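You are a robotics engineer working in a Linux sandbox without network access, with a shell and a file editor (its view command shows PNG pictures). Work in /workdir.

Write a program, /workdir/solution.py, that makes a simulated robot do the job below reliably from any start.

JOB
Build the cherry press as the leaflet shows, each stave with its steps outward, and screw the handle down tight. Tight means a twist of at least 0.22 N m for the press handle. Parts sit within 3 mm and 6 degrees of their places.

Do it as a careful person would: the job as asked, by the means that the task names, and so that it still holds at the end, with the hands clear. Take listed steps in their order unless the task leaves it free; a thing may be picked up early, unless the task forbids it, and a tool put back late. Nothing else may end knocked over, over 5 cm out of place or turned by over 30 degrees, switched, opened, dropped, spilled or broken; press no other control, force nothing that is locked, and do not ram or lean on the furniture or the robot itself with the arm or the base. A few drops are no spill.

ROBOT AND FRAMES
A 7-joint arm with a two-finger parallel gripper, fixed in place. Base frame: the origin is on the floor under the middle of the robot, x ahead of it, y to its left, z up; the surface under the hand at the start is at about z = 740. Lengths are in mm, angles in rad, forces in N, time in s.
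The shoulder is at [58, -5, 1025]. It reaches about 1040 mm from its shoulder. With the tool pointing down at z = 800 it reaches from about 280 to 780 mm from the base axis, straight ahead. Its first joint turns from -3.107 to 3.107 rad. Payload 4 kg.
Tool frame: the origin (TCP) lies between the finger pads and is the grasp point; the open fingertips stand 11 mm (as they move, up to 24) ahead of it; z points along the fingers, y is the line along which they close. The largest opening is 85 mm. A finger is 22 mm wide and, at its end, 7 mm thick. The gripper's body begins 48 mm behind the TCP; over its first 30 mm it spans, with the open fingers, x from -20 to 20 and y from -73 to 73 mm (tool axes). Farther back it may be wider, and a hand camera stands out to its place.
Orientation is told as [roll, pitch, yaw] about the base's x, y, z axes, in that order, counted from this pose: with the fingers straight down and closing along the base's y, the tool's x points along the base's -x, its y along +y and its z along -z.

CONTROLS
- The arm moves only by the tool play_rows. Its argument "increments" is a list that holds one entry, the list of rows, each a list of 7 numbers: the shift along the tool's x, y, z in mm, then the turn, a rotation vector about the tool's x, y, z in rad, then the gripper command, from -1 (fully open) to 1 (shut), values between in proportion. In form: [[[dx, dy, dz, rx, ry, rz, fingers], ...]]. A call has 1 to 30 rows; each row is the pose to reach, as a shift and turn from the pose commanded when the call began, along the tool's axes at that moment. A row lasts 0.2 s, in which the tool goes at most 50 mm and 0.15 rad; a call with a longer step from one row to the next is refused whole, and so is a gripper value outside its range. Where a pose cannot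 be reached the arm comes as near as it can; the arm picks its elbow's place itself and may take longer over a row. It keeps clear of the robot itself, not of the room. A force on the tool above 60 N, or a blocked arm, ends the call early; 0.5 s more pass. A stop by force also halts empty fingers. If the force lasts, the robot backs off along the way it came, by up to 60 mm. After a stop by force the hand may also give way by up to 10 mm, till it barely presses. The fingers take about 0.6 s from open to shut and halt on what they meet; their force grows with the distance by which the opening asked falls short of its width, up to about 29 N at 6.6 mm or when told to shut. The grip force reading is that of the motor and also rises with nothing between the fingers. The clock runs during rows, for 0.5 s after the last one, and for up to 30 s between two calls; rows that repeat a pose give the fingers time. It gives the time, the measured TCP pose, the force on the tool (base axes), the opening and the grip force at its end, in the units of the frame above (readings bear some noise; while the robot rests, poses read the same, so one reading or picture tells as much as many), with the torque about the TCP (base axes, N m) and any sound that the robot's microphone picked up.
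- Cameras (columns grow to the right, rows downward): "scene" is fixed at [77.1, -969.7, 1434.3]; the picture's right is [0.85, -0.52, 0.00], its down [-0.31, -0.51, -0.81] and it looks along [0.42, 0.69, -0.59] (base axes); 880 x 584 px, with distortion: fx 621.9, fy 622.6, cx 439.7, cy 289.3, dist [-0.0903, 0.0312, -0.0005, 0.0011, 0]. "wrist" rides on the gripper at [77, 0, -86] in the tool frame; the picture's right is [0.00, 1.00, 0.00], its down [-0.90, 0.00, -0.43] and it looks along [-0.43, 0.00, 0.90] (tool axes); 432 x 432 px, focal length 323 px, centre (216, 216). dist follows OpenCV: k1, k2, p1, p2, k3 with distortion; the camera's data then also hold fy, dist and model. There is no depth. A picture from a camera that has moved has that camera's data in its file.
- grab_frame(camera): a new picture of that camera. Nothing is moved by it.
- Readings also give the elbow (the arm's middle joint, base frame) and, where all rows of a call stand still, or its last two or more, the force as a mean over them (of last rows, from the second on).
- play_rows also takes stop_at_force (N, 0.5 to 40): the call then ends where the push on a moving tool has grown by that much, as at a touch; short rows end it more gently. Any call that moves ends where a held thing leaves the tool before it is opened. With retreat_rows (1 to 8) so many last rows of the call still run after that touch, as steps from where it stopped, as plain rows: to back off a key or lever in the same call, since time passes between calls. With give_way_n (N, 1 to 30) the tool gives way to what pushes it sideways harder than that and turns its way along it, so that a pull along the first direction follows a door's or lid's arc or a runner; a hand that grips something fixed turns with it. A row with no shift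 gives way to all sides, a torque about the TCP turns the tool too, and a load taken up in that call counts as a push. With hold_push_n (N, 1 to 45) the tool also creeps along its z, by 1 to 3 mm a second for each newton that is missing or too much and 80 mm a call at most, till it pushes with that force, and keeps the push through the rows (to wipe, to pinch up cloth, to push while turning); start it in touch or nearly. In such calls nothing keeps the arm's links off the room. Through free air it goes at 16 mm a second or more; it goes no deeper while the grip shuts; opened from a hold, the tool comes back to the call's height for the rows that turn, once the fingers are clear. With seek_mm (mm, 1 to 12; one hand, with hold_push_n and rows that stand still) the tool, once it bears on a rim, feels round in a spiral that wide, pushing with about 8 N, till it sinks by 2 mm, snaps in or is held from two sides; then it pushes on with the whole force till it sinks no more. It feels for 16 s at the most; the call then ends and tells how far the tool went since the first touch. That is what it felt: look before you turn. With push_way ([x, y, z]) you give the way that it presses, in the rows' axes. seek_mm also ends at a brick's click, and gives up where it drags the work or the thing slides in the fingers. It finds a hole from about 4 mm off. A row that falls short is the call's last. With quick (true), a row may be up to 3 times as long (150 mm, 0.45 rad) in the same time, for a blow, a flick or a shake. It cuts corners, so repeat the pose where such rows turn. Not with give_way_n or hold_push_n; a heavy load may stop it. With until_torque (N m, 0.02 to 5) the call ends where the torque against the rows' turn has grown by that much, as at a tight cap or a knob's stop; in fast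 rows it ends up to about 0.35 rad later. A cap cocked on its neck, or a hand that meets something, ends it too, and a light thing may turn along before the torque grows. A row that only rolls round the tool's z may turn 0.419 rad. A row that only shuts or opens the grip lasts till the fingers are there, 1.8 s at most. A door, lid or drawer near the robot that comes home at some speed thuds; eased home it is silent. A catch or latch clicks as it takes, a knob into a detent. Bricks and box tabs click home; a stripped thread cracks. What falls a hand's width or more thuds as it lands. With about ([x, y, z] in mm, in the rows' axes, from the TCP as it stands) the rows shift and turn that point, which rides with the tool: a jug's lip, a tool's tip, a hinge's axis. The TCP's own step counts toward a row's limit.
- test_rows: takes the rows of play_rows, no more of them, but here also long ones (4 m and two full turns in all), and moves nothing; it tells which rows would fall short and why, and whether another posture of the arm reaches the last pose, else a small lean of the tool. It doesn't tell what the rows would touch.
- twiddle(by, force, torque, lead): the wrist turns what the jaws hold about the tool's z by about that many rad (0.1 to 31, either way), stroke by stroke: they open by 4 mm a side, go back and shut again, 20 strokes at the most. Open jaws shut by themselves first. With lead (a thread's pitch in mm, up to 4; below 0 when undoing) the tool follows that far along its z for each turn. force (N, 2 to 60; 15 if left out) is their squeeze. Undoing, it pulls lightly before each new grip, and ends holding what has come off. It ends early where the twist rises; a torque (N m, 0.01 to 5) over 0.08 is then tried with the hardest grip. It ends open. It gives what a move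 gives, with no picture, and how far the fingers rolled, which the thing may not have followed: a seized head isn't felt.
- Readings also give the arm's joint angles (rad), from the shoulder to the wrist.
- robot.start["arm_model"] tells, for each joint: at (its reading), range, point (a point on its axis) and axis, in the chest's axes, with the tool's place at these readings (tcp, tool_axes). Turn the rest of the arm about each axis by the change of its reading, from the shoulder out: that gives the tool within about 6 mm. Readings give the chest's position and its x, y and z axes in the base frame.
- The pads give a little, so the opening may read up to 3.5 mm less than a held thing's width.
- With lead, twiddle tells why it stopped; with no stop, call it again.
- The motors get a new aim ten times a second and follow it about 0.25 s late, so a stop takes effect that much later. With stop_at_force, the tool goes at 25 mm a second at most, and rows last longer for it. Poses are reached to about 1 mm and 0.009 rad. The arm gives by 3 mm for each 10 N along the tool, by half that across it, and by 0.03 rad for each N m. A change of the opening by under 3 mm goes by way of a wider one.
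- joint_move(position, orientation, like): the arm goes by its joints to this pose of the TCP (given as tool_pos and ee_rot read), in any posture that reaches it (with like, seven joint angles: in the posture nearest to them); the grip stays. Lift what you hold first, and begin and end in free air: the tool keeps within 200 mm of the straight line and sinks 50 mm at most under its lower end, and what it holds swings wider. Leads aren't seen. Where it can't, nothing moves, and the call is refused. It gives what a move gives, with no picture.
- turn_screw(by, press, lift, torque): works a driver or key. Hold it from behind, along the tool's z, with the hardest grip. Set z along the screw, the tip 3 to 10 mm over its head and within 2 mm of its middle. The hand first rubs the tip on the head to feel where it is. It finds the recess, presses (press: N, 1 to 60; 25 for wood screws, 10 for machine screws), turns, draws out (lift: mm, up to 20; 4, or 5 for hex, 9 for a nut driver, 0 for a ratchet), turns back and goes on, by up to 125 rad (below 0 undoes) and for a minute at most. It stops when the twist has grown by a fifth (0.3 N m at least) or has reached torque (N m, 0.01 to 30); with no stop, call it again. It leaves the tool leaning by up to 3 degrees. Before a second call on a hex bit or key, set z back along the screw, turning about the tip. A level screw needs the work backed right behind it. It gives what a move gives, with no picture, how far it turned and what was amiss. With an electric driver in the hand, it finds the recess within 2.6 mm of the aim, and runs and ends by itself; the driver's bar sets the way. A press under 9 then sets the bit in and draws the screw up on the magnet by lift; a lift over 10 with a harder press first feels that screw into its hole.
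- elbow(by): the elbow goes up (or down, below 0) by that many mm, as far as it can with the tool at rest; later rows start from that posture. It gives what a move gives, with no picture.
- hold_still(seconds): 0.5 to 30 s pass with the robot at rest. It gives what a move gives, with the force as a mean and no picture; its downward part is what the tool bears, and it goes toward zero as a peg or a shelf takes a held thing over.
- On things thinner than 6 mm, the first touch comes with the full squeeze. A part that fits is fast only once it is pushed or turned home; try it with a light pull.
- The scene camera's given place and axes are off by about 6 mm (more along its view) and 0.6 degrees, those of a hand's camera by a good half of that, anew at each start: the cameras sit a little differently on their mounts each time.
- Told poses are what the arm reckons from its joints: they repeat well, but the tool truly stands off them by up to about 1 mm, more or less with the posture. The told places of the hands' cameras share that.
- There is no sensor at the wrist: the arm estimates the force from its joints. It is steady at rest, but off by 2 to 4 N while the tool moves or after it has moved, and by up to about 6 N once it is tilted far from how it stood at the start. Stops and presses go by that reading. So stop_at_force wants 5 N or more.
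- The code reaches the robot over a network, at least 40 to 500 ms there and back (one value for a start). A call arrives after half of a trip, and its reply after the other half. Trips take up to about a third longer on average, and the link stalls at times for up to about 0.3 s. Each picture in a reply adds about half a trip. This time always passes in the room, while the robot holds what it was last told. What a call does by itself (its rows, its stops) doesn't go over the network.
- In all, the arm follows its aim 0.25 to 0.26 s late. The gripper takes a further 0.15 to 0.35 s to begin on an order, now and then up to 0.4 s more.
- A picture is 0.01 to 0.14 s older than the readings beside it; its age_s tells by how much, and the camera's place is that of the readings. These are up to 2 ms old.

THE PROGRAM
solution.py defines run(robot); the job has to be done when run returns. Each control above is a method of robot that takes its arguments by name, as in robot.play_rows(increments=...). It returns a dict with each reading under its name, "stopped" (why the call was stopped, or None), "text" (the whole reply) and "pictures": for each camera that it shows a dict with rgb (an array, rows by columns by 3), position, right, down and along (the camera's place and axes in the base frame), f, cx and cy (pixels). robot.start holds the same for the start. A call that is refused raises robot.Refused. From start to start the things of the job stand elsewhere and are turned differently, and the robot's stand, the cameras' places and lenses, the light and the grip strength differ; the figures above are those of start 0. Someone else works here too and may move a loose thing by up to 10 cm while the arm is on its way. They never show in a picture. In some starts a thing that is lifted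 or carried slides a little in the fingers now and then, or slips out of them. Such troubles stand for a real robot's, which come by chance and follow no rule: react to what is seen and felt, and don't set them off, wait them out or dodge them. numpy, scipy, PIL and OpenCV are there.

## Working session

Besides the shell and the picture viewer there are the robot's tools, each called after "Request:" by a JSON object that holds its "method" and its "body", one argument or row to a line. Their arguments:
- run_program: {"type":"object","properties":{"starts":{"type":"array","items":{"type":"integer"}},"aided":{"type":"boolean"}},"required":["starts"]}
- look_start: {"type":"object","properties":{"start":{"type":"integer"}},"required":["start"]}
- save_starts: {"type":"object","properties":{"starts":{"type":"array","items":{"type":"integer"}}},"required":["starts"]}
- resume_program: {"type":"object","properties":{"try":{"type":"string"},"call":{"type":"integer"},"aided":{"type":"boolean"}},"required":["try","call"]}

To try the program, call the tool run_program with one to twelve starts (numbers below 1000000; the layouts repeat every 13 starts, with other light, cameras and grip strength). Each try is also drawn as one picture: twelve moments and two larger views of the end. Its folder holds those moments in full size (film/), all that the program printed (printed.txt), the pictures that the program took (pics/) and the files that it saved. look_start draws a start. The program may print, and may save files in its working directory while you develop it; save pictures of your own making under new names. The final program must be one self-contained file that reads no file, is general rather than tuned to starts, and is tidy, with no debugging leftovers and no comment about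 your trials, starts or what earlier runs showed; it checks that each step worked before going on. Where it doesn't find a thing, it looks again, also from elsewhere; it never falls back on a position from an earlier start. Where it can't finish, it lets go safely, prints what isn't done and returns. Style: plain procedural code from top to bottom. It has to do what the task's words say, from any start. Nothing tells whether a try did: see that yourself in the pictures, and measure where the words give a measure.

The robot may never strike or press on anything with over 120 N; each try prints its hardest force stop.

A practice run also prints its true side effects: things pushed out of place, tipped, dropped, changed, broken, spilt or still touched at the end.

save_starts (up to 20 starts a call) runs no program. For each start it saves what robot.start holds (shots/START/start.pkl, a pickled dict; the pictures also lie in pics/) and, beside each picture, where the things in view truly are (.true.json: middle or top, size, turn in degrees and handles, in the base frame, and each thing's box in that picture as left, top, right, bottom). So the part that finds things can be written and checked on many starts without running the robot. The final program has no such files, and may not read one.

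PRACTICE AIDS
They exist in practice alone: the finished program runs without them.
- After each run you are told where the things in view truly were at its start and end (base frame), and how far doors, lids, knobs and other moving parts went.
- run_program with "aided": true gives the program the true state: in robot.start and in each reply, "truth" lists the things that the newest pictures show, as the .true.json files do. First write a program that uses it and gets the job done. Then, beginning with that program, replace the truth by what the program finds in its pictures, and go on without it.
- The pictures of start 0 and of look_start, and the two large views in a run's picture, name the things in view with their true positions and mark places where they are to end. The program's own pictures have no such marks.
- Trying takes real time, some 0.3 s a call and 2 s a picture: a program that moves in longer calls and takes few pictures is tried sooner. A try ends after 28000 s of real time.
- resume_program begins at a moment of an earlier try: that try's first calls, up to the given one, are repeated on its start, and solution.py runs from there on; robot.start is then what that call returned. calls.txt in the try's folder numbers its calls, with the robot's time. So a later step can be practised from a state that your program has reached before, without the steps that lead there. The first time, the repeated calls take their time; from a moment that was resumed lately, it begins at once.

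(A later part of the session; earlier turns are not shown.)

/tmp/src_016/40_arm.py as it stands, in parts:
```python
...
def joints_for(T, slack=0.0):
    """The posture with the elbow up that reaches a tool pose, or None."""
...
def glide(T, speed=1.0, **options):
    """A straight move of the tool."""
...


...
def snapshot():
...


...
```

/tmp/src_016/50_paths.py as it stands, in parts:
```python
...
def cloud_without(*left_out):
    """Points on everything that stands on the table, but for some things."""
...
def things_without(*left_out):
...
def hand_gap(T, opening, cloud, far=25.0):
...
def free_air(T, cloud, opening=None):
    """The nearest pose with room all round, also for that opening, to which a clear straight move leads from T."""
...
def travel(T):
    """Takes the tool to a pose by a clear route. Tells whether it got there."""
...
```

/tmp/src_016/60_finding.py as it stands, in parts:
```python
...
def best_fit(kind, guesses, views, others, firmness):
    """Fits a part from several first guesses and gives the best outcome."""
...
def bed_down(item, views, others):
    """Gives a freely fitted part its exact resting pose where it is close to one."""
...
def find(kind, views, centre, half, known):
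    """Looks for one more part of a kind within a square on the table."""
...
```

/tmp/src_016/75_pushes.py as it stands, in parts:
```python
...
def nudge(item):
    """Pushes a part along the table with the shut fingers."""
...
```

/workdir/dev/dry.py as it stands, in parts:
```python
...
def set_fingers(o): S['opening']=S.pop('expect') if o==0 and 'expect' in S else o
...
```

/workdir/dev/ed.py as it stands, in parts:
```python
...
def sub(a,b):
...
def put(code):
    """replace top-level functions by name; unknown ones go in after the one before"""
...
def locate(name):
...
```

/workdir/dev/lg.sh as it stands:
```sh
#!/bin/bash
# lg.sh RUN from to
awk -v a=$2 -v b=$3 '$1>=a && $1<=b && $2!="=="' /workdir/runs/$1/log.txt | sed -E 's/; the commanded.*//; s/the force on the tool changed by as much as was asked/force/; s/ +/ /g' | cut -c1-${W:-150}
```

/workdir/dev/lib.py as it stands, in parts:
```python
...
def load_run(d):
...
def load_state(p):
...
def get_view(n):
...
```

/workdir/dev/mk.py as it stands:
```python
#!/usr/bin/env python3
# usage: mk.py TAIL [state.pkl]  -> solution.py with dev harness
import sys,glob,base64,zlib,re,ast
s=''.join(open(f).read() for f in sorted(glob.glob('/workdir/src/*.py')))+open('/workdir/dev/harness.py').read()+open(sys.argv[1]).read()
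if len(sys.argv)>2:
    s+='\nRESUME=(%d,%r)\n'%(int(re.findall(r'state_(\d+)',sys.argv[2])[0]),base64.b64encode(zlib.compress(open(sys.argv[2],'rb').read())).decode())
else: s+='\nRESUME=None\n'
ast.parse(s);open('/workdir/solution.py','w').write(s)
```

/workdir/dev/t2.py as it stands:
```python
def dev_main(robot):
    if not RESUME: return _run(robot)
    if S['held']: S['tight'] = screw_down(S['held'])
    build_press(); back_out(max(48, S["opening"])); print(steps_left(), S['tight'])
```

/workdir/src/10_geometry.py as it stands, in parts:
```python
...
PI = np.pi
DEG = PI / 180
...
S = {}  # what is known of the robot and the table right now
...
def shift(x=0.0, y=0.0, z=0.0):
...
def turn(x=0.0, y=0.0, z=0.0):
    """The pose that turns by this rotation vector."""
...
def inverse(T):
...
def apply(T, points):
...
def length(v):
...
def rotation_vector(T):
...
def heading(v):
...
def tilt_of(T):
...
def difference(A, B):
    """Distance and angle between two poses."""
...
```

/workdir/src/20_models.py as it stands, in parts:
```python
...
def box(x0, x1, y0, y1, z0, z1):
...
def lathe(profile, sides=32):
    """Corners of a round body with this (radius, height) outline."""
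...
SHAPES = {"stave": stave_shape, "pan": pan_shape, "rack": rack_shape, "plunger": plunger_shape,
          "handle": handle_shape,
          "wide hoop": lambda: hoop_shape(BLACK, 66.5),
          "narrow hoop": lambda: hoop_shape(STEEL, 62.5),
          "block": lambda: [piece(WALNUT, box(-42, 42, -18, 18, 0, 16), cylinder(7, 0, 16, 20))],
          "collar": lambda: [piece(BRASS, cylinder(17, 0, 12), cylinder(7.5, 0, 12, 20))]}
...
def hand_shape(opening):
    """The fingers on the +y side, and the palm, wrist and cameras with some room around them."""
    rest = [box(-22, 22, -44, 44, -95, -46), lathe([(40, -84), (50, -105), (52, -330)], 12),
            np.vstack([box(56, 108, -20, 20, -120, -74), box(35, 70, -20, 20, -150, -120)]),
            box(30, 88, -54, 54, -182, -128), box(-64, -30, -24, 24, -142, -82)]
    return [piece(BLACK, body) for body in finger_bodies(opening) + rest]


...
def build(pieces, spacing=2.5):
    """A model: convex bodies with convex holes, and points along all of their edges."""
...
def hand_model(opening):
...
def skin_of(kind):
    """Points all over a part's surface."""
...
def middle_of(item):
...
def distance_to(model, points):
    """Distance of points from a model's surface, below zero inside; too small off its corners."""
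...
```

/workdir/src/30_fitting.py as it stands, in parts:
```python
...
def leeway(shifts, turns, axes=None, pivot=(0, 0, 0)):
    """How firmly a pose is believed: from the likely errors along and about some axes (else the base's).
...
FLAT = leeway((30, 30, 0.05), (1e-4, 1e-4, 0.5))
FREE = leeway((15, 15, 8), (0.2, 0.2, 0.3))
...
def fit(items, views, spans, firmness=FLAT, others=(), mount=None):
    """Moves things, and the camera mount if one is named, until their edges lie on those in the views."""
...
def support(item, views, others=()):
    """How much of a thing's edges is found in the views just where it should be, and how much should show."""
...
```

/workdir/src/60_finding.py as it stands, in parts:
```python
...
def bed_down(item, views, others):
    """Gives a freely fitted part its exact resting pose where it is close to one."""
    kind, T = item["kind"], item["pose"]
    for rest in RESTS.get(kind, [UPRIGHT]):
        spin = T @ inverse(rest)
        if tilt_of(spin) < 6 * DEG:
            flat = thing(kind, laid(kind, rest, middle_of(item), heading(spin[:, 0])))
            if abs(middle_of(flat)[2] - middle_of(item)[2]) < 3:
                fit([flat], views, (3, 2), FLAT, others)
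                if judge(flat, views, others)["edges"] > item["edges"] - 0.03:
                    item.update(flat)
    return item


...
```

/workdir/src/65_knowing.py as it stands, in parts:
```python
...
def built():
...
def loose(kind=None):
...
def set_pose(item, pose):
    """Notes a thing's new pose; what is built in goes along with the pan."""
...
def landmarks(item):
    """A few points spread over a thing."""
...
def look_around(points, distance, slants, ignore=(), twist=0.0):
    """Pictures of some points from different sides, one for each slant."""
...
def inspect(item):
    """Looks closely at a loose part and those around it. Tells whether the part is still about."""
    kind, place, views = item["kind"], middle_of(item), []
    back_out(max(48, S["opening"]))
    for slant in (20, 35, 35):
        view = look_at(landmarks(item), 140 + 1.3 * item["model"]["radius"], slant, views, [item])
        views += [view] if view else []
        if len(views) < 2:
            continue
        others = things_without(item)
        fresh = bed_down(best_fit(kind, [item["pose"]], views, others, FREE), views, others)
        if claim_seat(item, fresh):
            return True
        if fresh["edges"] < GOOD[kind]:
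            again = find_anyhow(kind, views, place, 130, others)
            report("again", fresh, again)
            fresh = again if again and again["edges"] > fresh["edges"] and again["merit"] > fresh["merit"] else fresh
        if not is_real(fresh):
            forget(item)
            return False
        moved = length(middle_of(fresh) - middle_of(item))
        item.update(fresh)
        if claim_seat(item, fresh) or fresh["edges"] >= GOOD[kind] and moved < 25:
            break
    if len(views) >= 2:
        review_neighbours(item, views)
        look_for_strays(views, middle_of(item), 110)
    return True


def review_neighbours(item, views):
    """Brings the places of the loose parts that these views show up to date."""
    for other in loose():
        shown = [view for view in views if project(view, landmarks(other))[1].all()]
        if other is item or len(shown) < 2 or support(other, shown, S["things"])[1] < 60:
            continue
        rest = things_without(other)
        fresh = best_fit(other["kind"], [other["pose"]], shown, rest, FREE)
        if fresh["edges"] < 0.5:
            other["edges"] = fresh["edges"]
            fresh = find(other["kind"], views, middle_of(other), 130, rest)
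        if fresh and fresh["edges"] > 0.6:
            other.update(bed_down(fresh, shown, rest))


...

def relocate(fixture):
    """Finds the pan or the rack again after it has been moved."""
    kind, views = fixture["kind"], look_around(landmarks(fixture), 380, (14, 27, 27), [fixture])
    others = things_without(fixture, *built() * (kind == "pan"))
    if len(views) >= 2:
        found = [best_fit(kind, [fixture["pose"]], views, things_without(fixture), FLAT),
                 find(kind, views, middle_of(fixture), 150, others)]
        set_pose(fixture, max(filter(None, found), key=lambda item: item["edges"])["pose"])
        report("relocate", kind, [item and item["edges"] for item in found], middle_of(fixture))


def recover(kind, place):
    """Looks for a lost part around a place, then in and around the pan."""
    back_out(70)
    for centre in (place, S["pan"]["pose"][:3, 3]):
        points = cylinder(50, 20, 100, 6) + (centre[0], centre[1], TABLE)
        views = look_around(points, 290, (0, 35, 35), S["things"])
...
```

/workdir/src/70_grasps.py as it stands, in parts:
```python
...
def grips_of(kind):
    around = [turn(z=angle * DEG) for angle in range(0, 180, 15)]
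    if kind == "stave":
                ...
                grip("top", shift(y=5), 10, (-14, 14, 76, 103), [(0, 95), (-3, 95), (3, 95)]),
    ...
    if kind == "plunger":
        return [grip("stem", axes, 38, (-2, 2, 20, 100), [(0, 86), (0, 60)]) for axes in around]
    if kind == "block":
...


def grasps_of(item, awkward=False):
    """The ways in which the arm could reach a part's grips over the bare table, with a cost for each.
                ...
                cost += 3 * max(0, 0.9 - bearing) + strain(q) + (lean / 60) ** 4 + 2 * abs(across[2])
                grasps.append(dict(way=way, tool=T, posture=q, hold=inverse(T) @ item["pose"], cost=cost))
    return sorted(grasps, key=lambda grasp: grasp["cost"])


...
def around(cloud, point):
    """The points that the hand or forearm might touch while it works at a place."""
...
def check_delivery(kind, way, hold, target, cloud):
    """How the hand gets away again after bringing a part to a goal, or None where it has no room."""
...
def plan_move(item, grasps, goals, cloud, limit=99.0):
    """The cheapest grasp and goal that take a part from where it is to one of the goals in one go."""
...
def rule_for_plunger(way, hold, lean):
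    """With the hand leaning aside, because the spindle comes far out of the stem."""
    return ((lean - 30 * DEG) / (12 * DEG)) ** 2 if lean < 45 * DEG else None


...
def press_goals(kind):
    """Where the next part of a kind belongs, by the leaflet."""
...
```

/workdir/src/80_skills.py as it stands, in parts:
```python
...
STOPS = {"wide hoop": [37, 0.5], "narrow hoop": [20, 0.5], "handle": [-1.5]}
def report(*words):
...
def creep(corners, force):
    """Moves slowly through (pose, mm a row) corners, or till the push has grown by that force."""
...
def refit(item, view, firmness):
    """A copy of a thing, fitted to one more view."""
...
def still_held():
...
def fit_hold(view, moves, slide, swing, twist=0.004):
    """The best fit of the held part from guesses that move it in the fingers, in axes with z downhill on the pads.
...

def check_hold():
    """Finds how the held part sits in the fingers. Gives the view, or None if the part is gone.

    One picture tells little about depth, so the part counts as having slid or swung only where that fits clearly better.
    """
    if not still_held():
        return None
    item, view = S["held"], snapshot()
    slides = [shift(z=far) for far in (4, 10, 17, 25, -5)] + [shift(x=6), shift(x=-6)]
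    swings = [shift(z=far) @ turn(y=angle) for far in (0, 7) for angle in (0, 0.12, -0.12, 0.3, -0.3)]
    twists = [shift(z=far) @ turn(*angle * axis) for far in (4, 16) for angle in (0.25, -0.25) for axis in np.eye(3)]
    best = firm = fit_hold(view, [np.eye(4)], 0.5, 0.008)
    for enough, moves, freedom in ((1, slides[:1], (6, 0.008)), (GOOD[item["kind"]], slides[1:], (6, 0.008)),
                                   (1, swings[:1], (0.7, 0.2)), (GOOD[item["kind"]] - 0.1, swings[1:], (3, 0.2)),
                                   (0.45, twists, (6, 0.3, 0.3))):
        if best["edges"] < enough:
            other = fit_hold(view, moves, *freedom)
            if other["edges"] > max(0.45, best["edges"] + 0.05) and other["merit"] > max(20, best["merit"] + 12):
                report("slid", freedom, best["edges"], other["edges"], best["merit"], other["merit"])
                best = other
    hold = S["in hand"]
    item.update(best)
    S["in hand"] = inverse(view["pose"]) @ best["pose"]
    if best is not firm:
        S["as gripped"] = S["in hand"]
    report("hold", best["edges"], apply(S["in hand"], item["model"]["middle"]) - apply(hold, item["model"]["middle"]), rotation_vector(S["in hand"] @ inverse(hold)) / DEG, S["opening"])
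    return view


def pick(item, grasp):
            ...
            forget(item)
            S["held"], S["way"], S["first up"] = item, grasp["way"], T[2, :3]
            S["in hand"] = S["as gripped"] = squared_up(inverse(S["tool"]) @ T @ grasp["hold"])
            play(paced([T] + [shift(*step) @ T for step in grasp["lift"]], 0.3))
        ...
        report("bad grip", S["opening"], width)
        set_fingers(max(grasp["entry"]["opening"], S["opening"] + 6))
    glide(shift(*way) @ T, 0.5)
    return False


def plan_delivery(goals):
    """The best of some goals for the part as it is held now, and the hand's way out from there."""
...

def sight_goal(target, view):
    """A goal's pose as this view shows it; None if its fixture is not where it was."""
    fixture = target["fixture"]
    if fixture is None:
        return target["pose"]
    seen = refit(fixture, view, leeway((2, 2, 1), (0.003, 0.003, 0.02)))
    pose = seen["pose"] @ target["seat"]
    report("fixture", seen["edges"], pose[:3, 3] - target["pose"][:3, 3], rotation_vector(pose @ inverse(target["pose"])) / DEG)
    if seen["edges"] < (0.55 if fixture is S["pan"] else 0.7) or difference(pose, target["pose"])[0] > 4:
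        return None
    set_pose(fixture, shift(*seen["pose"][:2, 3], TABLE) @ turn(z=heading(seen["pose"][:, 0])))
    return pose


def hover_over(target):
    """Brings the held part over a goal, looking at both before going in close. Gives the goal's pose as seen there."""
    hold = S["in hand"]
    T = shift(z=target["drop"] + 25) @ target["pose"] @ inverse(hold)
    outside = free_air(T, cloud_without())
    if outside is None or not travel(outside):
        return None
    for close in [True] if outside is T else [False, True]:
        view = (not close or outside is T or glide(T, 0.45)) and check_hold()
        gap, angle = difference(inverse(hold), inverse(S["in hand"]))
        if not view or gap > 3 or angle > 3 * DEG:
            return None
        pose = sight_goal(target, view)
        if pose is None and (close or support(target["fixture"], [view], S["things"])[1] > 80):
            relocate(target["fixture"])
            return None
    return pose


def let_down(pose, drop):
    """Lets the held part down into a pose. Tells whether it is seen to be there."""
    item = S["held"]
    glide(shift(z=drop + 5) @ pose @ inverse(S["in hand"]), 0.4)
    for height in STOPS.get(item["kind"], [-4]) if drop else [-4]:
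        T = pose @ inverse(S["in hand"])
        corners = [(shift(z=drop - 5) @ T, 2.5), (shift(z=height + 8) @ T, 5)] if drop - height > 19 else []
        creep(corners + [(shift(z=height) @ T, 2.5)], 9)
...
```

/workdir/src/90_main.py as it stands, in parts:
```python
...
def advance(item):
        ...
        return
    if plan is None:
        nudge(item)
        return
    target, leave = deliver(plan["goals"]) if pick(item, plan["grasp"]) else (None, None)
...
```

```bash
cd /workdir && cat > /tmp/e5.py <<'EOF'
exec(open('/workdir/dev/ed.py').read())
put('''
def check_hold():
    """Finds how the held part sits in the fingers. Gives the view, or None if the part is gone.

    One picture tells little about depth, so the part counts as having slid or swung only where that fits clearly better.
    """
    if not still_held():
        return None
    item, view = S["held"], snapshot()
    slides = [shift(z=far) for far in (4, 10, 17, 25, -5)] + [shift(x=6), shift(x=-6)]
    swings = [shift(z=far) @ turn(y=angle) for far in (0, 7) for angle in (0, 0.12, -0.12, 0.3, -0.3)]
    twists = [shift(z=far) @ turn(*angle * axis) for far in (4, 16) for angle in (0.25, -0.25) for axis in np.eye(3)]
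    best = firm = fit_hold(view, [np.eye(4)], 0.5, 0.008)
    for moves, freedom, tried_below, margin in ((slides[:1], (6, 0.008), 1, 0.025), (swings[:1], (0.7, 0.2), 1, 0.05),
                                                (slides[1:], (6, 0.008), 0.7, 0.08), (swings[1:], (3, 0.2), 0.6, 0.15),
                                                (twists, (6, 0.3, 0.3), 0.5, 0.15)):
        if best["edges"] < tried_below:
            other = fit_hold(view, moves, *freedom)
            if other["edges"] > max(0.45, best["edges"] + margin) and other["merit"] > max(20, best["merit"] + 220 * margin):
                report("slid", freedom, best["edges"], other["edges"], best["merit"], other["merit"])
                best = other
    report("hold", best["edges"], apply(inverse(view["pose"]), middle_of(best)) - apply(S["in hand"], item["model"]["middle"]), rotation_vector(inverse(view["pose"]) @ best["pose"] @ inverse(S["in hand"])) / DEG, S["opening"])
    item.update(best, unsure=best["edges"] < 0.4 and best["merit"] < 20 and support(best, [view], S["things"])[1] > 60)
    S["in hand"] = inverse(view["pose"]) @ best["pose"]
    if best is not firm:
        S["as gripped"] = S["in hand"]
    return view
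''')
sub(''' and best["merit"] < 20 and support''',''' and support''')
put('''
def sight_goal(target, view):
    """A goal's pose as this view shows it, which makes up for the arm's own error; None if its fixture has moved."""
    fixture = target["fixture"]
    if fixture is None:
        return target["pose"]
    seen = refit(fixture, view, leeway((0.8, 0.8, 1.5), (0.003, 0.003, 0.01)))
    pose = seen["pose"] @ target["seat"]
    report("fixture", seen["edges"], pose[:3, 3] - target["pose"][:3, 3], rotation_vector(pose @ inverse(target["pose"])) / DEG)
    if seen["edges"] < (0.55 if fixture is S["pan"] else 0.7) or length((pose - target["pose"])[:2, 3]) > 3:
        return None if support(fixture, [view], S["things"])[1] > 80 else target["pose"]
    return pose


def hover_over(target):
    """Brings the held part over a goal, looking at both before going in close. Gives the goal's pose as seen there."""
    hold = S["in hand"]
    T = shift(z=target["drop"] + 25) @ target["pose"] @ inverse(hold)
    outside = free_air(T, cloud_without())
    if outside is None or not travel(outside):
        return None
    for stop in [T] if outside is T else [outside, T]:
        view = (stop is outside or glide(T, 0.45)) and check_hold()
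        gap, angle = difference(inverse(hold), inverse(S["in hand"]))
        if not view or gap > 4 or angle > 3 * DEG or S["held"]["unsure"] and target["fixture"]:
            return None
        pose = sight_goal(target, view)
        if pose is None and relocate(target["fixture"]):
            return None
    return target["pose"] if pose is None else pose


def let_down(pose, drop):
    """Lets the held part down into a pose. Tells whether it is seen to be there."""
    item = S["held"]
    if not item["unsure"]:
        glide(shift(z=drop + 6) @ pose @ inverse(S["in hand"]), 0.4)
    for height in STOPS.get(item["kind"], [-5]) if drop else [-25 if item["unsure"] else -4]:
        T = pose @ inverse(S["in hand"])
        corners = [(shift(z=drop - 5) @ T, 2.5), (shift(z=height + 8) @ T, 5)] if drop > max(0, height + 19) else []
        creep(corners + [(shift(z=height) @ T, 2.5)], 9)
        report("down", height, S["tool"][:3, 3] - T[:3, 3], S["reply"]["force"], S["reply"]["moment"])
        if check_hold() is None:
            return False
        above = (apply(item["pose"], item["model"]["hull"]) - apply(pose, item["model"]["hull"]))[:, 2].max()
        if above > max(height, 0) + {"handle": 2.5, "stave": 6.5}.get(item["kind"], 4) and (drop or not item["unsure"]):
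            report("high", above)
            return False
        drop = height
    return True


def deliver(goals):
    """Brings the held part to the best of some goals, still holding it. Gives that goal and the way out, or None."""
    offsets = [(0, 0), (0, 0), (2, 0), (-2, 0), (0, 1.5), (0, -1.5)]  # along the camera's sight and across it
    for _ in range(9):
        if not offsets or not still_held():
            break
        goals = [dict(target, pose=target["fixture"]["pose"] @ target["seat"]) if target["fixture"] else target
                 for target in goals if not (target["fixture"] and S["held"]["unsure"])]
        target, leave = plan_delivery(goals)
        if target is None:
            break
        before = S["aim"]
        pose = hover_over(target)
        if pose is not None:
            above, offset = S["tool"][2, 3], turn(z=heading(S["tool"][:, 1]) - PI / 2)[:3, :2] @ offsets.pop(0)
            if let_down(shift(*offset) @ pose, target["drop"]):
                return target, leave
            glide(shift(z=max(5, above - S["tool"][2, 3])) @ S["tool"], 0.3)
            if target["fixture"] and len(offsets) == 5 and still_held():
                relocate(target["fixture"])
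        if S["aim"] is before or pose is not None and not target["fixture"]:
            goals = [other for other in goals if other is not target]
    return None, None
''')
put('''
def relocate(fixture):
    """Finds the pan or the rack again, at most once for each part that is carried. Tells whether it looked."""
    if fixture.get("found for") is S["first up"]:
        return False
    fixture["found for"] = S["first up"]
    kind, views = fixture["kind"], look_around(landmarks(fixture), 380, (14, 27, 27), [fixture])
    others = things_without(fixture, *built() * (kind == "pan"))
    if len(views) >= 2:
        best = best_fit(kind, [fixture["pose"]], views, things_without(fixture), FLAT)
        if best["edges"] < 0.6:
            best = max(filter(None, [best, find(kind, views, middle_of(fixture), 150, others)]), key=lambda item: item["edges"])
        report("relocate", kind, best["edges"], middle_of(best) - middle_of(fixture))
        set_pose(fixture, best["pose"])
    return True
''')
sub('''    if fixture.get("found for") is S["first up"]:
        return False
    fixture["found for"] = S["first up"]
''','''    if fixture["kind"] in S["found again"]:
        return False
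    S["found again"].append(fixture["kind"])
''')
sub('''            S["held"], S["way"], S["first up"] = item, grasp["way"], T[2, :3]
''','''            S.update({"held": item, "way": grasp["way"], "first up": T[2, :3], "found again": []})
''')
sub('''    """Brings the places of the loose parts that these views show up to date."""
''','''    """Brings the places of the rack and the loose parts that these views show up to date."""
    if sum(support(S["rack"], [view], S["things"])[1] > 80 for view in views) >= 2:
        rack = best_fit("rack", [S["rack"]["pose"]], views, things_without(S["rack"]), leeway((1, 1, 0.05), (1e-4, 1e-4, 0.005)))
        if rack["edges"] > 0.75:
            report("rack", rack["edges"], middle_of(rack) - middle_of(S["rack"]))
            set_pose(S["rack"], rack["pose"])
''')
sub('''                fit([flat], views, (3, 2), FLAT, others)
                if judge''','''                fit([flat], views, (3, 2), FLAT, others)
                if kind.endswith("hoop"):
                    find_lugs(flat, views, others)
                if judge''')
f,a,b,L=locate('bed_down');L[a:a]=['''def find_lugs(hoop, views, others):
    """Turns a fitted hoop about its axis to where its lugs show best."""
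    lugs = build(SHAPES[hoop["kind"]]()[1:])
    poses = [hoop["pose"] @ turn(z=angle * DEG) for angle in np.arange(0, 180, 1.5)]
    hoop["pose"] = max(poses, key=lambda pose: support(hoop | dict(model=lugs, pose=pose), views)[0])
    fit([hoop], views, (3, 2), FLAT, others)

'''];open(f,'w').write('\n'.join(L))
EOF
python3 /tmp/e5.py; grep -n "bad grip" runs/016_start111/log.txt | head -5; W=140 dev/lg.sh 016_start111 800 900 | grep -E "plan|pregr|bad" | head
```

```text
411:931 bad grip 0 6.8
415:945 bad grip 0 6.8
419:960 bad grip 0 6.8
423:975 bad grip 0 6.8
427:990 bad grip 0 6.8
813 plan wide hoop e0.82 at[240. 645. 748.] d[ 0.5 0.2 -0. ] tilt 0/0 (pan lug 2.28)
817 pregrasp 0.761 0.36 [-0.1 -0. -0. ]
854 plan wide hoop e0.84 at[240. 645. 748.] d[-0.1 0.3 -0. ] tilt 0/0 (pan lug 2.28)
858 pregrasp 0.759 0.356 [-0.1 -0.1 -0. ]
895 plan wide hoop e0.85 at[242. 646. 748.] d[-0.1 0.7 -0. ] tilt 0/0 (pan lug 2.28)
899 pregrasp 0.767 0.357 [-0. -0. -0.]
```

```bash
cd /workdir; grep -c "find_lugs\|found again" src/*.py | grep -v ":0"; cat > /tmp/d6.py <<'EOF'
exec(open('/workdir/dev/lib.py').read())
np.set_printoptions(precision=1,suppress=True,linewidth=160)
for d in sorted(glob.glob('runs/016_*')):
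    load_run(d);load_state(sorted(glob.glob(d+'/state_*'))[0]);out=[]
    for l in open(d+'/log.txt'):
        w=l.split()
        if len(w)>3 and w[1]=='plan' and w[3]=='hoop':
            n=int(w[0]);kind=w[2]+' hoop';V=[get_view(k) for k in sorted(VIEWS) if n-12<k<=n][-2:]
            it=[t for t in V[-1]['things'] if t['kind']==kind][0];oth=[t for t in V[-1]['things'] if t is not it]
            t0=time.time();f=bed_down(best_fit(kind,[it['pose']@turn(z=1)],V,oth,FREE),V,oth)
            t=[t for t in V[-1]['truth'] if t['name']==kind]
            out.append('%s%d:%.0f/e%.2f'%(kind[0],n,(heading(f['pose'][:,0])/DEG-t[0]['yaw']+90)%180-90,f['edges']))
    print(d[-3:],' '.join(out),'%.1fs'%(time.time()-t0))
EOF
OMP_NUM_THREADS=1 python3 /tmp/d6.py
```

```text
src/60_finding.py:2
src/65_knowing.py:2
src/80_skills.py:1
104 w589:0/e0.74 n619:0/e0.77 n644:-0/e0.72 0.4s
105 w751:0/e0.80 n781:-0/e0.82 0.4s
106 w802:0/e0.86 n831:0/e0.82 0.5s
107 w561:-0/e0.84 n592:0/e0.85 0.4s
108 w740:0/e0.77 n772:-0/e0.81 0.4s
109 w682:-1/e0.79 n729:-0/e0.80 0.4s
110 w612:-1/e0.70 n655:0/e0.80 0.4s
111 w526:-1/e0.76 w567:-0/e0.84 w608:-0/e0.84 w649:-0/e0.84 w690:-0/e0.84 w731:0/e0.84 w772:-0/e0.84 w813:-0/e0.82 w854:0/e0.84 w895:-0/e0.85 n925:0/e0.86 n939:-0/e0.84 n953:-0/e0.83 n968:-0/e0.84 n983:-0/e0.84 n998:-0/e0.83 n1013:-0/e0.82 n1028:-0/e0.83 n1043:-0/e0.82 n1058:-0/e0.82 n1073:-0/e0.83 n1118:0/e0.85 0.4s
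112 w538:0/e0.74 n570:-0/e0.76 n595:-0/e0.74 n619:-0/e0.74 n643:-1/e0.72 n668:-0/e0.72 0.4s
113 w737:0/e0.81 w762:0/e0.78 n793:0/e0.84 0.4s
114 w999:-0/e0.82 n1030:-0/e0.83 0.4s
115 w596:-0/e0.86 n625:0/e0.77 0.4s
```

```bash
cd /workdir && cat > /tmp/e6.py <<'EOF'
exec(open('/workdir/dev/ed.py').read())
sub('''                grasps.append(dict(way=way, tool=T,''','''                cost += 6 * sum(gap < 10 and angle < 0.3 for gap, angle in (difference(T, P) for P in item.get("missed", [])))
                grasps.append(dict(way=way, tool=T,''')
sub('''        set_fingers(max(grasp["entry"]["opening"], S["opening"] + 6))
''','''        set_fingers(max(grasp["entry"]["opening"], S["opening"] + 6))
    item.setdefault("missed", []).append(T)
''')
sub('''    if plan is None:
        nudge(item)
''','''    if plan is None or len(item.get("missed", [])) >= 3:
        item["missed"] = []
        nudge(item)
''')
EOF
python3 /tmp/e6.py; ls lay; export OMP_NUM_THREADS=1; ls lay/L*.pkl | timeout 570 xargs -P2 -n1 python3 dev/dry.py 2>&1 | cut -c1-200
```

```text
L0.pkl
L1.pkl
L10.pkl
L11.pkl
L12.pkl
L2.pkl
L3.pkl
L4.pkl
L5.pkl
L6.pkl
L7.pkl
L8.pkl
L9.pkl
```

```bash
cd /workdir; ps aux | grep dry.py | grep -v grep | cut -c1-150; cat dev/dry2.py 2>/dev/null; export OMP_NUM_THREADS=1; V=1 timeout 100 python3 -u dev/dry.py lay/L0.pkl 2>&1 | cut -c1-150 | head -30
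```

```text
plan stave[466. 167. 763.] ('rack', 'width', np.float64(4.655523736791409))
pregrasp 0.9 0.9 [0. 0. 0.]
hold 0.9 [0. 0. 0.] [-0. -0. -0.] 34
hold 0.9 [-0.  0. -0.] [0. 0. 0.] 34
fixture 0.9 [0. 0. 0.] [0. 0. 0.]
hold 0.9 [-0.  0. -0.] [ 0. -0. -0.] 34
fixture 0.9 [0. 0. 0.] [0. 0. 0.]
plan stave[596.  89. 800.] ('pan', 'top', np.float64(0.6183499961448313))
pregrasp 0.9 0.9 [0. 0. 0.]
hold 0.9 [-0.  0.  0.] [-0. -0.  0.] 10
hold 0.9 [0. 0. 0.] [0. 0. 0.] 10
fixture 0.9 [0. 0. 0.] [0. 0. 0.]
hold 0.9 [ 0. -0. -0.] [-0. -0. -0.] 10
fixture 0.9 [0. 0. 0.] [0. 0. 0.]
left stave[ 521. -172.  844.] [0. 0. 0.] [0. 0. 0.] True
plan stave[829.  87. 758.] ('rack', 'width', np.float64(4.2465955272709195))
pregrasp 0.9 0.9 [0. 0. 0.]
hold 0.9 [ 0.  0. -0.] [-0.  0.  0.] 34
hold 0.9 [-0.  0.  0.] [ 0. -0. -0.] 34
fixture 0.9 [0. 0. 0.] [0. 0. 0.]
hold 0.9 [-0. -0.  0.] [0. 0. 0.] 34
fixture 0.9 [0. 0. 0.] [0. 0. 0.]
plan stave[594. 139. 800.] ('pan', 'top', np.float64(0.7613065487828043))
pregrasp 0.9 0.9 [0. 0. 0.]
hold 0.9 [0. 0. 0.] [0. 0. 0.] 10
hold 0.9 [-0. -0. -0.] [-0.  0. -0.] 10
fixture 0.9 [0. 0. 0.] [0. 0. 0.]
hold 0.9 [-0.  0.  0.] [ 0. -0. -0.] 10
fixture 0.9 [0. 0. 0.] [0. 0. 0.]
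left stave[ 635. -179.  844.] [0. 0. 0.] [0. 0. 0.] True
```

```bash
cd /workdir && export OMP_NUM_THREADS=1; (V=1 timeout 200 python3 -u dev/dry.py lay/L0.pkl > /tmp/dry0.txt 2>&1 &  V=1 timeout 200 python3 -u dev/dry.py lay/L1.pkl > /tmp/dry1.txt 2>&1; wait); tail -n 4 /tmp/dry0.txt /tmp/dry1.txt | cut -c1-250
```

```text
==> /tmp/dry0.txt <==
pregrasp 0.9 0.9 [0. 0. 0.]
hold 0.9 [ 0.  0. -0.] [-0. -0.  0.] 38
hold 0.9 [ 0. -0.  0.] [0. 0. 0.] 38
hold 0.9 [ 0. -0. -0.] [ 0. -0. -0.] 38

==> /tmp/dry1.txt <==
pregrasp 0.9 0.9 [0. 0. 0.]
hold 0.9 [ 0. -0. -0.] [-0. -0.  0.] 38
hold 0.9 [0. 0. 0.] [ 0.  0. -0.] 38
hold 0.9 [ 0. -0. -0.] [-0.  0.  0.] 38
```

```bash
cd /workdir && grep "plan plunger" /tmp/dry0.txt | head -3; cat > /tmp/d7.py <<'EOF'
exec(open('/workdir/dev/lib.py').read())
np.set_printoptions(precision=1,suppress=True,linewidth=160)
for r,n in ((107,640),(108,845),(111,1163)):
    d='runs/016_start%d'%r;load_run(d);load_state(sorted(glob.glob(d+'/state_*'))[0]);n=min(VIEWS,key=lambda k:abs(k-n));v=get_view(n)
    pan=[t for t in v['things'] if t['kind']=='pan'][0]
    print(r,'lean',180-tilt_of(v['pose'])/DEG,'tip in tool',apply(inverse(v['pose'])@pan['pose'],(0,0,208)),'stem top',apply(inverse(v['pose'])@pan['pose'],(0,0,150)),hand_gap(v['pose'],38,apply(pan['pose'],skin_of('pan'))))
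d='runs/016_start105';load_run(d)
for l in open(d+'/log.txt'):
    if 'left plunger' in l: n=int(l.split()[0]);n=max(k for k in VIEWS if k<n);v=get_view(n);pan=[t for t in v['things'] if t['kind']=='pan'][0];print(105,'lean',180-tilt_of(v['pose'])/DEG,'tip in tool',apply(inverse(v['pose'])@pan['pose'],(0,0,208)))
EOF
OMP_NUM_THREADS=1 python3 /tmp/d7.py
```

```text
plan plunger[ 724. -581.  790.] (None, 'stem', np.float64(20.427280706025275))
plan plunger[ 655. -385.  790.] (None, 'stem', np.float64(20.034537071864662))
107 lean 20.259234163878602 tip in tool [ 24.7  -0.3 -52.7] stem top [ 4.6 -0.3  1.7] -4.080036
108 lean 19.944948616419083 tip in tool [-24.3   0.7 -53.2] stem top [-4.5  0.7  1.4] -4.4835663
111 lean 20.286992726984806 tip in tool [ 24.4  -0.5 -53.2] stem top [ 4.3 -0.5  1.2] -4.578602
105 lean 9.408263052943227 tip in tool [ 12.2  -0.2 -48.3]
```

```bash
cd /workdir && cat > /tmp/e7.py <<'EOF'
exec(open('/workdir/dev/ed.py').read())
sub('''    rest = [box(-22, 22, -44, 44, -95, -46), lathe([(40, -84), (50, -105), (52, -330)], 12),
''','''    rest = [box(-15, 15, -20, 20, -70, -47), box(-22, 22, -44, 44, -95, -63), lathe([(40, -84), (50, -105), (52, -330)], 12),
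''')
sub("((lean - 30 * DEG) / (12 * DEG)) ** 2 if lean < 45","((lean - 26 * DEG) / (12 * DEG)) ** 2 if lean < 45")
EOF
python3 /tmp/e7.py; cat > /tmp/d8.py <<'EOF'
exec(open('/workdir/dev/lib.py').read())
np.set_printoptions(precision=1,suppress=True,linewidth=160)
for d in sorted(glob.glob('runs/016_*')):
    n=[int(l.split()[0]) for l in open(d+'/log.txt') if 'plan plunger' in l][0]
    load_state([s for s in sorted(glob.glob(d+'/state_*')) if int(s[-8:-4])<=n][-1]);t0=time.time()
    it=loose('plunger')[0];p=plan_move(it,grasps_of(it),press_goals('plunger'),cloud_without(it))
    print(d[-3:],p and (round(p['cost'],1),round(180-tilt_of(p['grasp']['tool'])/DEG),check_delivery('plunger',p['grasp']['way'],p['grasp']['hold'],p['goal'],cloud_without(it))),'%.0fs'%(time.time()-t0))
EOF
OMP_NUM_THREADS=1 python3 /tmp/d8.py
```

```text
104 None 1s
105 None 1s
106 None 1s
107 None 1s
108 None 1s
109 None 1s
110 None 1s
111 None 1s
112 None 0s
113 None 1s
114 None 2s
115 None 1s
```

```bash
cd /workdir && cat > /tmp/d9.py <<'EOF'
exec(open('/workdir/dev/lib.py').read())
np.set_printoptions(precision=1,suppress=True,linewidth=160)
d='runs/016_start114'
n=[int(l.split()[0]) for l in open(d+'/log.txt') if 'plan plunger' in l][0]
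load_state([s for s in sorted(glob.glob(d+'/state_*')) if int(s[-8:-4])<=n][-1])
it=loose('plunger')[0];cl=cloud_without(it);seen=set()
for g in grasps_of(it):
    key=(round(np.arctan2(g['hold'][0,2],-g['hold'][2,2])/DEG),round(g['tool'][2,3]))
    if key in seen or abs(key[0])>42 or key[1]<830: continue
    for t in press_goals('plunger'):
        T=t['pose']@inverse(g['hold'])
        if joints_for(T) is None: continue
        seen.add(key);P=apply(inverse(T),around(cl,T[:3,3]));Q=P.copy();Q[:,1]=abs(Q[:,1]);dd=distance_to(hand_model(38),Q)
        print(key,'%.1f'%dd.min(),P[dd.argmin()],np.array([hand_gap(shift(z=z)@T,38,cl,9) for z in(8,20,32)]),'%.1f'%hand_gap(T,46,cl,9));break
EOF
OMP_NUM_THREADS=1 python3 /tmp/d9.py
```

```text
(0, 841) -10.1 [  4.    1.8 -57.1] [-2.1  9.   9. ] -10.1
(-10, 841) -7.8 [ -7.2  -0.3 -55.4] [-1.8  9.   9. ] -7.8
(10, 841) -7.8 [  7.2   0.3 -55.4] [-1.9  9.   9. ] -7.8
(-20, 840) 1.0 [-16.    0.  -46.4] [1.5 9.  9. ] 1.0
(20, 840) 1.0 [ 16.    0.  -46.4] [1.5 9.  9. ] 1.0
(-25, 839) -0.8 [ 11.6 -42.4 -14.8] [4.4 9.  9. ] -2.4
(25, 839) -0.8 [-11.6  42.4 -14.8] [4.4 9.  9. ] -2.4
(32, 839) -3.5 [ -9.7 -41.2 -17.1] [1.9 9.  9. ] -4.7
(-32, 839) -3.5 [  9.7  41.2 -17.1] [1.9 9.  9. ] -4.7
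(40, 837) -6.1 [ -6.8 -40.  -19.5] [-0.7  5.9  9. ] -7.2
(-40, 837) -6.1 [  6.8  40.  -19.5] [-0.7  5.9  9. ] -7.2
```

```bash
cd /workdir && sed -i 's/\[(0, 86), (0, 60)\]/[(0, 91), (0, 60)]/' src/70_grasps.py; export OMP_NUM_THREADS=1; python3 /tmp/d9.py; python3 /tmp/d8.py
```

```text
(0, 846) -5.1 [  4.    1.8 -52.1] [2.9 9.  9. ] -5.1
(-10, 846) -4.8 [ -7.7   1.8 -51.8] [3.1 9.  9. ] -4.8
(10, 846) -4.8 [  7.4  -0.5 -51.8] [3. 9. 9.] -4.8
(-20, 845) 1.6 [-15.7   0.  -45.4] [5. 9. 9.] 1.6
(20, 845) 1.6 [ 15.7   0.  -45.4] [5. 9. 9.] 1.6
(25, 844) 2.6 [-13.7  42.4 -10.3] [6.7 9.  9. ] 0.9
(-25, 844) 2.6 [ 13.7 -42.4 -10.3] [6.7 9.  9. ] 0.9
(32, 844) 0.3 [-12.3 -41.2 -12.9] [4.6 9.  9. ] -1.1
(-32, 844) 0.3 [ 12.3  41.2 -12.9] [4.6 9.  9. ] -1.1
(40, 842) -3.0 [-10.  -40.  -15.7] [2. 9. 9.] -4.1
(-40, 842) -3.0 [ 10.   40.  -15.7] [2. 9. 9.] -4.1
104 None 1s
105 (np.float64(0.1), 25, {'opening': 51, 'way': array([-7. ,  6.7, 43.9]), 'cost': 0}) 0s
106 (np.float64(0.3), 25, {'opening': 51, 'way': array([ 0.6, -9.7, 43.9]), 'cost': 0}) 0s
107 (np.float64(0.2), 25, {'opening': 51, 'way': array([-0. , -9.7, 43.9]), 'cost': 0}) 0s
108 (np.float64(0.3), 25, {'opening': 51, 'way': array([ 0. , -9.7, 43.9]), 'cost': 0}) 0s
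109 (np.float64(0.2), 25, {'opening': 51, 'way': array([-6.9, -6.9, 43.9]), 'cost': 0}) 0s
110 (np.float64(0.2), 25, {'opening': 51, 'way': array([ 6.9, -6.9, 43.9]), 'cost': 0}) 0s
111 (np.float64(0.3), 25, {'opening': 51, 'way': array([-0.5, -9.7, 43.9]), 'cost': 0}) 0s
112 None 0s
113 (np.float64(0.2), 25, {'opening': 51, 'way': array([ 6.9, -6.9, 43.9]), 'cost': 0}) 0s
114 (np.float64(0.2), 25, {'opening': 51, 'way': array([ 0.6,  9.7, 43.9]), 'cost': 0}) 1s
115 (np.float64(0.3), 25, {'opening': 51, 'way': array([ 0.2, -9.7, 43.9]), 'cost': 0}) 0s
```

```bash
cd /workdir && sed -i 's/\[(0, 91), (0, 60)\]/[(0, 91), (0, 94.5), (0, 60)]/' src/70_grasps.py; export OMP_NUM_THREADS=1; python3 /tmp/d8.py | grep -E "^(104|112)"; (ls lay/L*.pkl | xargs -P2 -n1 timeout 300 python3 dev/dry.py > /tmp/dry.txt 2>&1 &) ; python3 dev/mk.py dev/t2.py; python3 dev/lint.py solution.py | head; sleep 240; cut -c1-220 /tmp/dry.txt
```

```text
104 (np.float64(2.9), 32, {'opening': 46, 'way': array([-9.2, -8.3, 43.3]), 'cost': 2.0}) 1s
112 None 0s
unused set()
shadows between {'D'}
shadows play {'D'}
shadows paced {'D'}
shadows find_route {'goal'}
shadows grips_of {'around'}
unused local rule_for_rack {'way'}
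unused local rule_for_table {'way', 'hold'}
unused local rule_for_plunger {'way', 'hold'}
unused local rule_for_spindle {'way', 'hold'}
L0.pkl 0 OK 54s ok ok st>T9 ok st>T9 ok st>T ok ok ok st>T ok wi>P na>T na>P pl>P bl>P bl>P co>P ha>T ha>P
L1.pkl 0 OK 54s st>T9 ok ok ok ok ok ok st>none[909. 347.] [push 5] st>R ok st>none[718. 190.] [push 3] st>T12 st>R8 ok wi>P na>P pl>P bl>P bl>P co>P ha>P
L11.pkl 0 OK 59s st>T ok st>T10 ok ok ok st>R8 st>P st>T ok ok st>none[487. 667.] [push 1] st>T ok wi>P na>P pl>P bl>P bl>P co>P ha>P
L10.pkl 0 OK 80s st>T ok ok st>T10 ok st>R ok st>T ok st>T8 ok st>none[931. 115.] [push 13] st>none[941. 197.] [push 11] st>T13 ok st>T18 st>R10 ok wi>P na>P pl>P bl>P bl>P co>P ha>P
L12.pkl 0 OK 56s ok st>T10 ok ok st>T11 ok st>T ok ok ok st>T13 ok wi>P na>T na>P pl>P bl>P bl>P co>P ha>P
L2.pkl 0 OK 56s ok ok st>T9 ok st>T9 ok ok st>T ok ok st>none[315. 794.] [push 2] st>T12 ok wi>P na>P pl>P bl>P bl>P co>P ha>P
```

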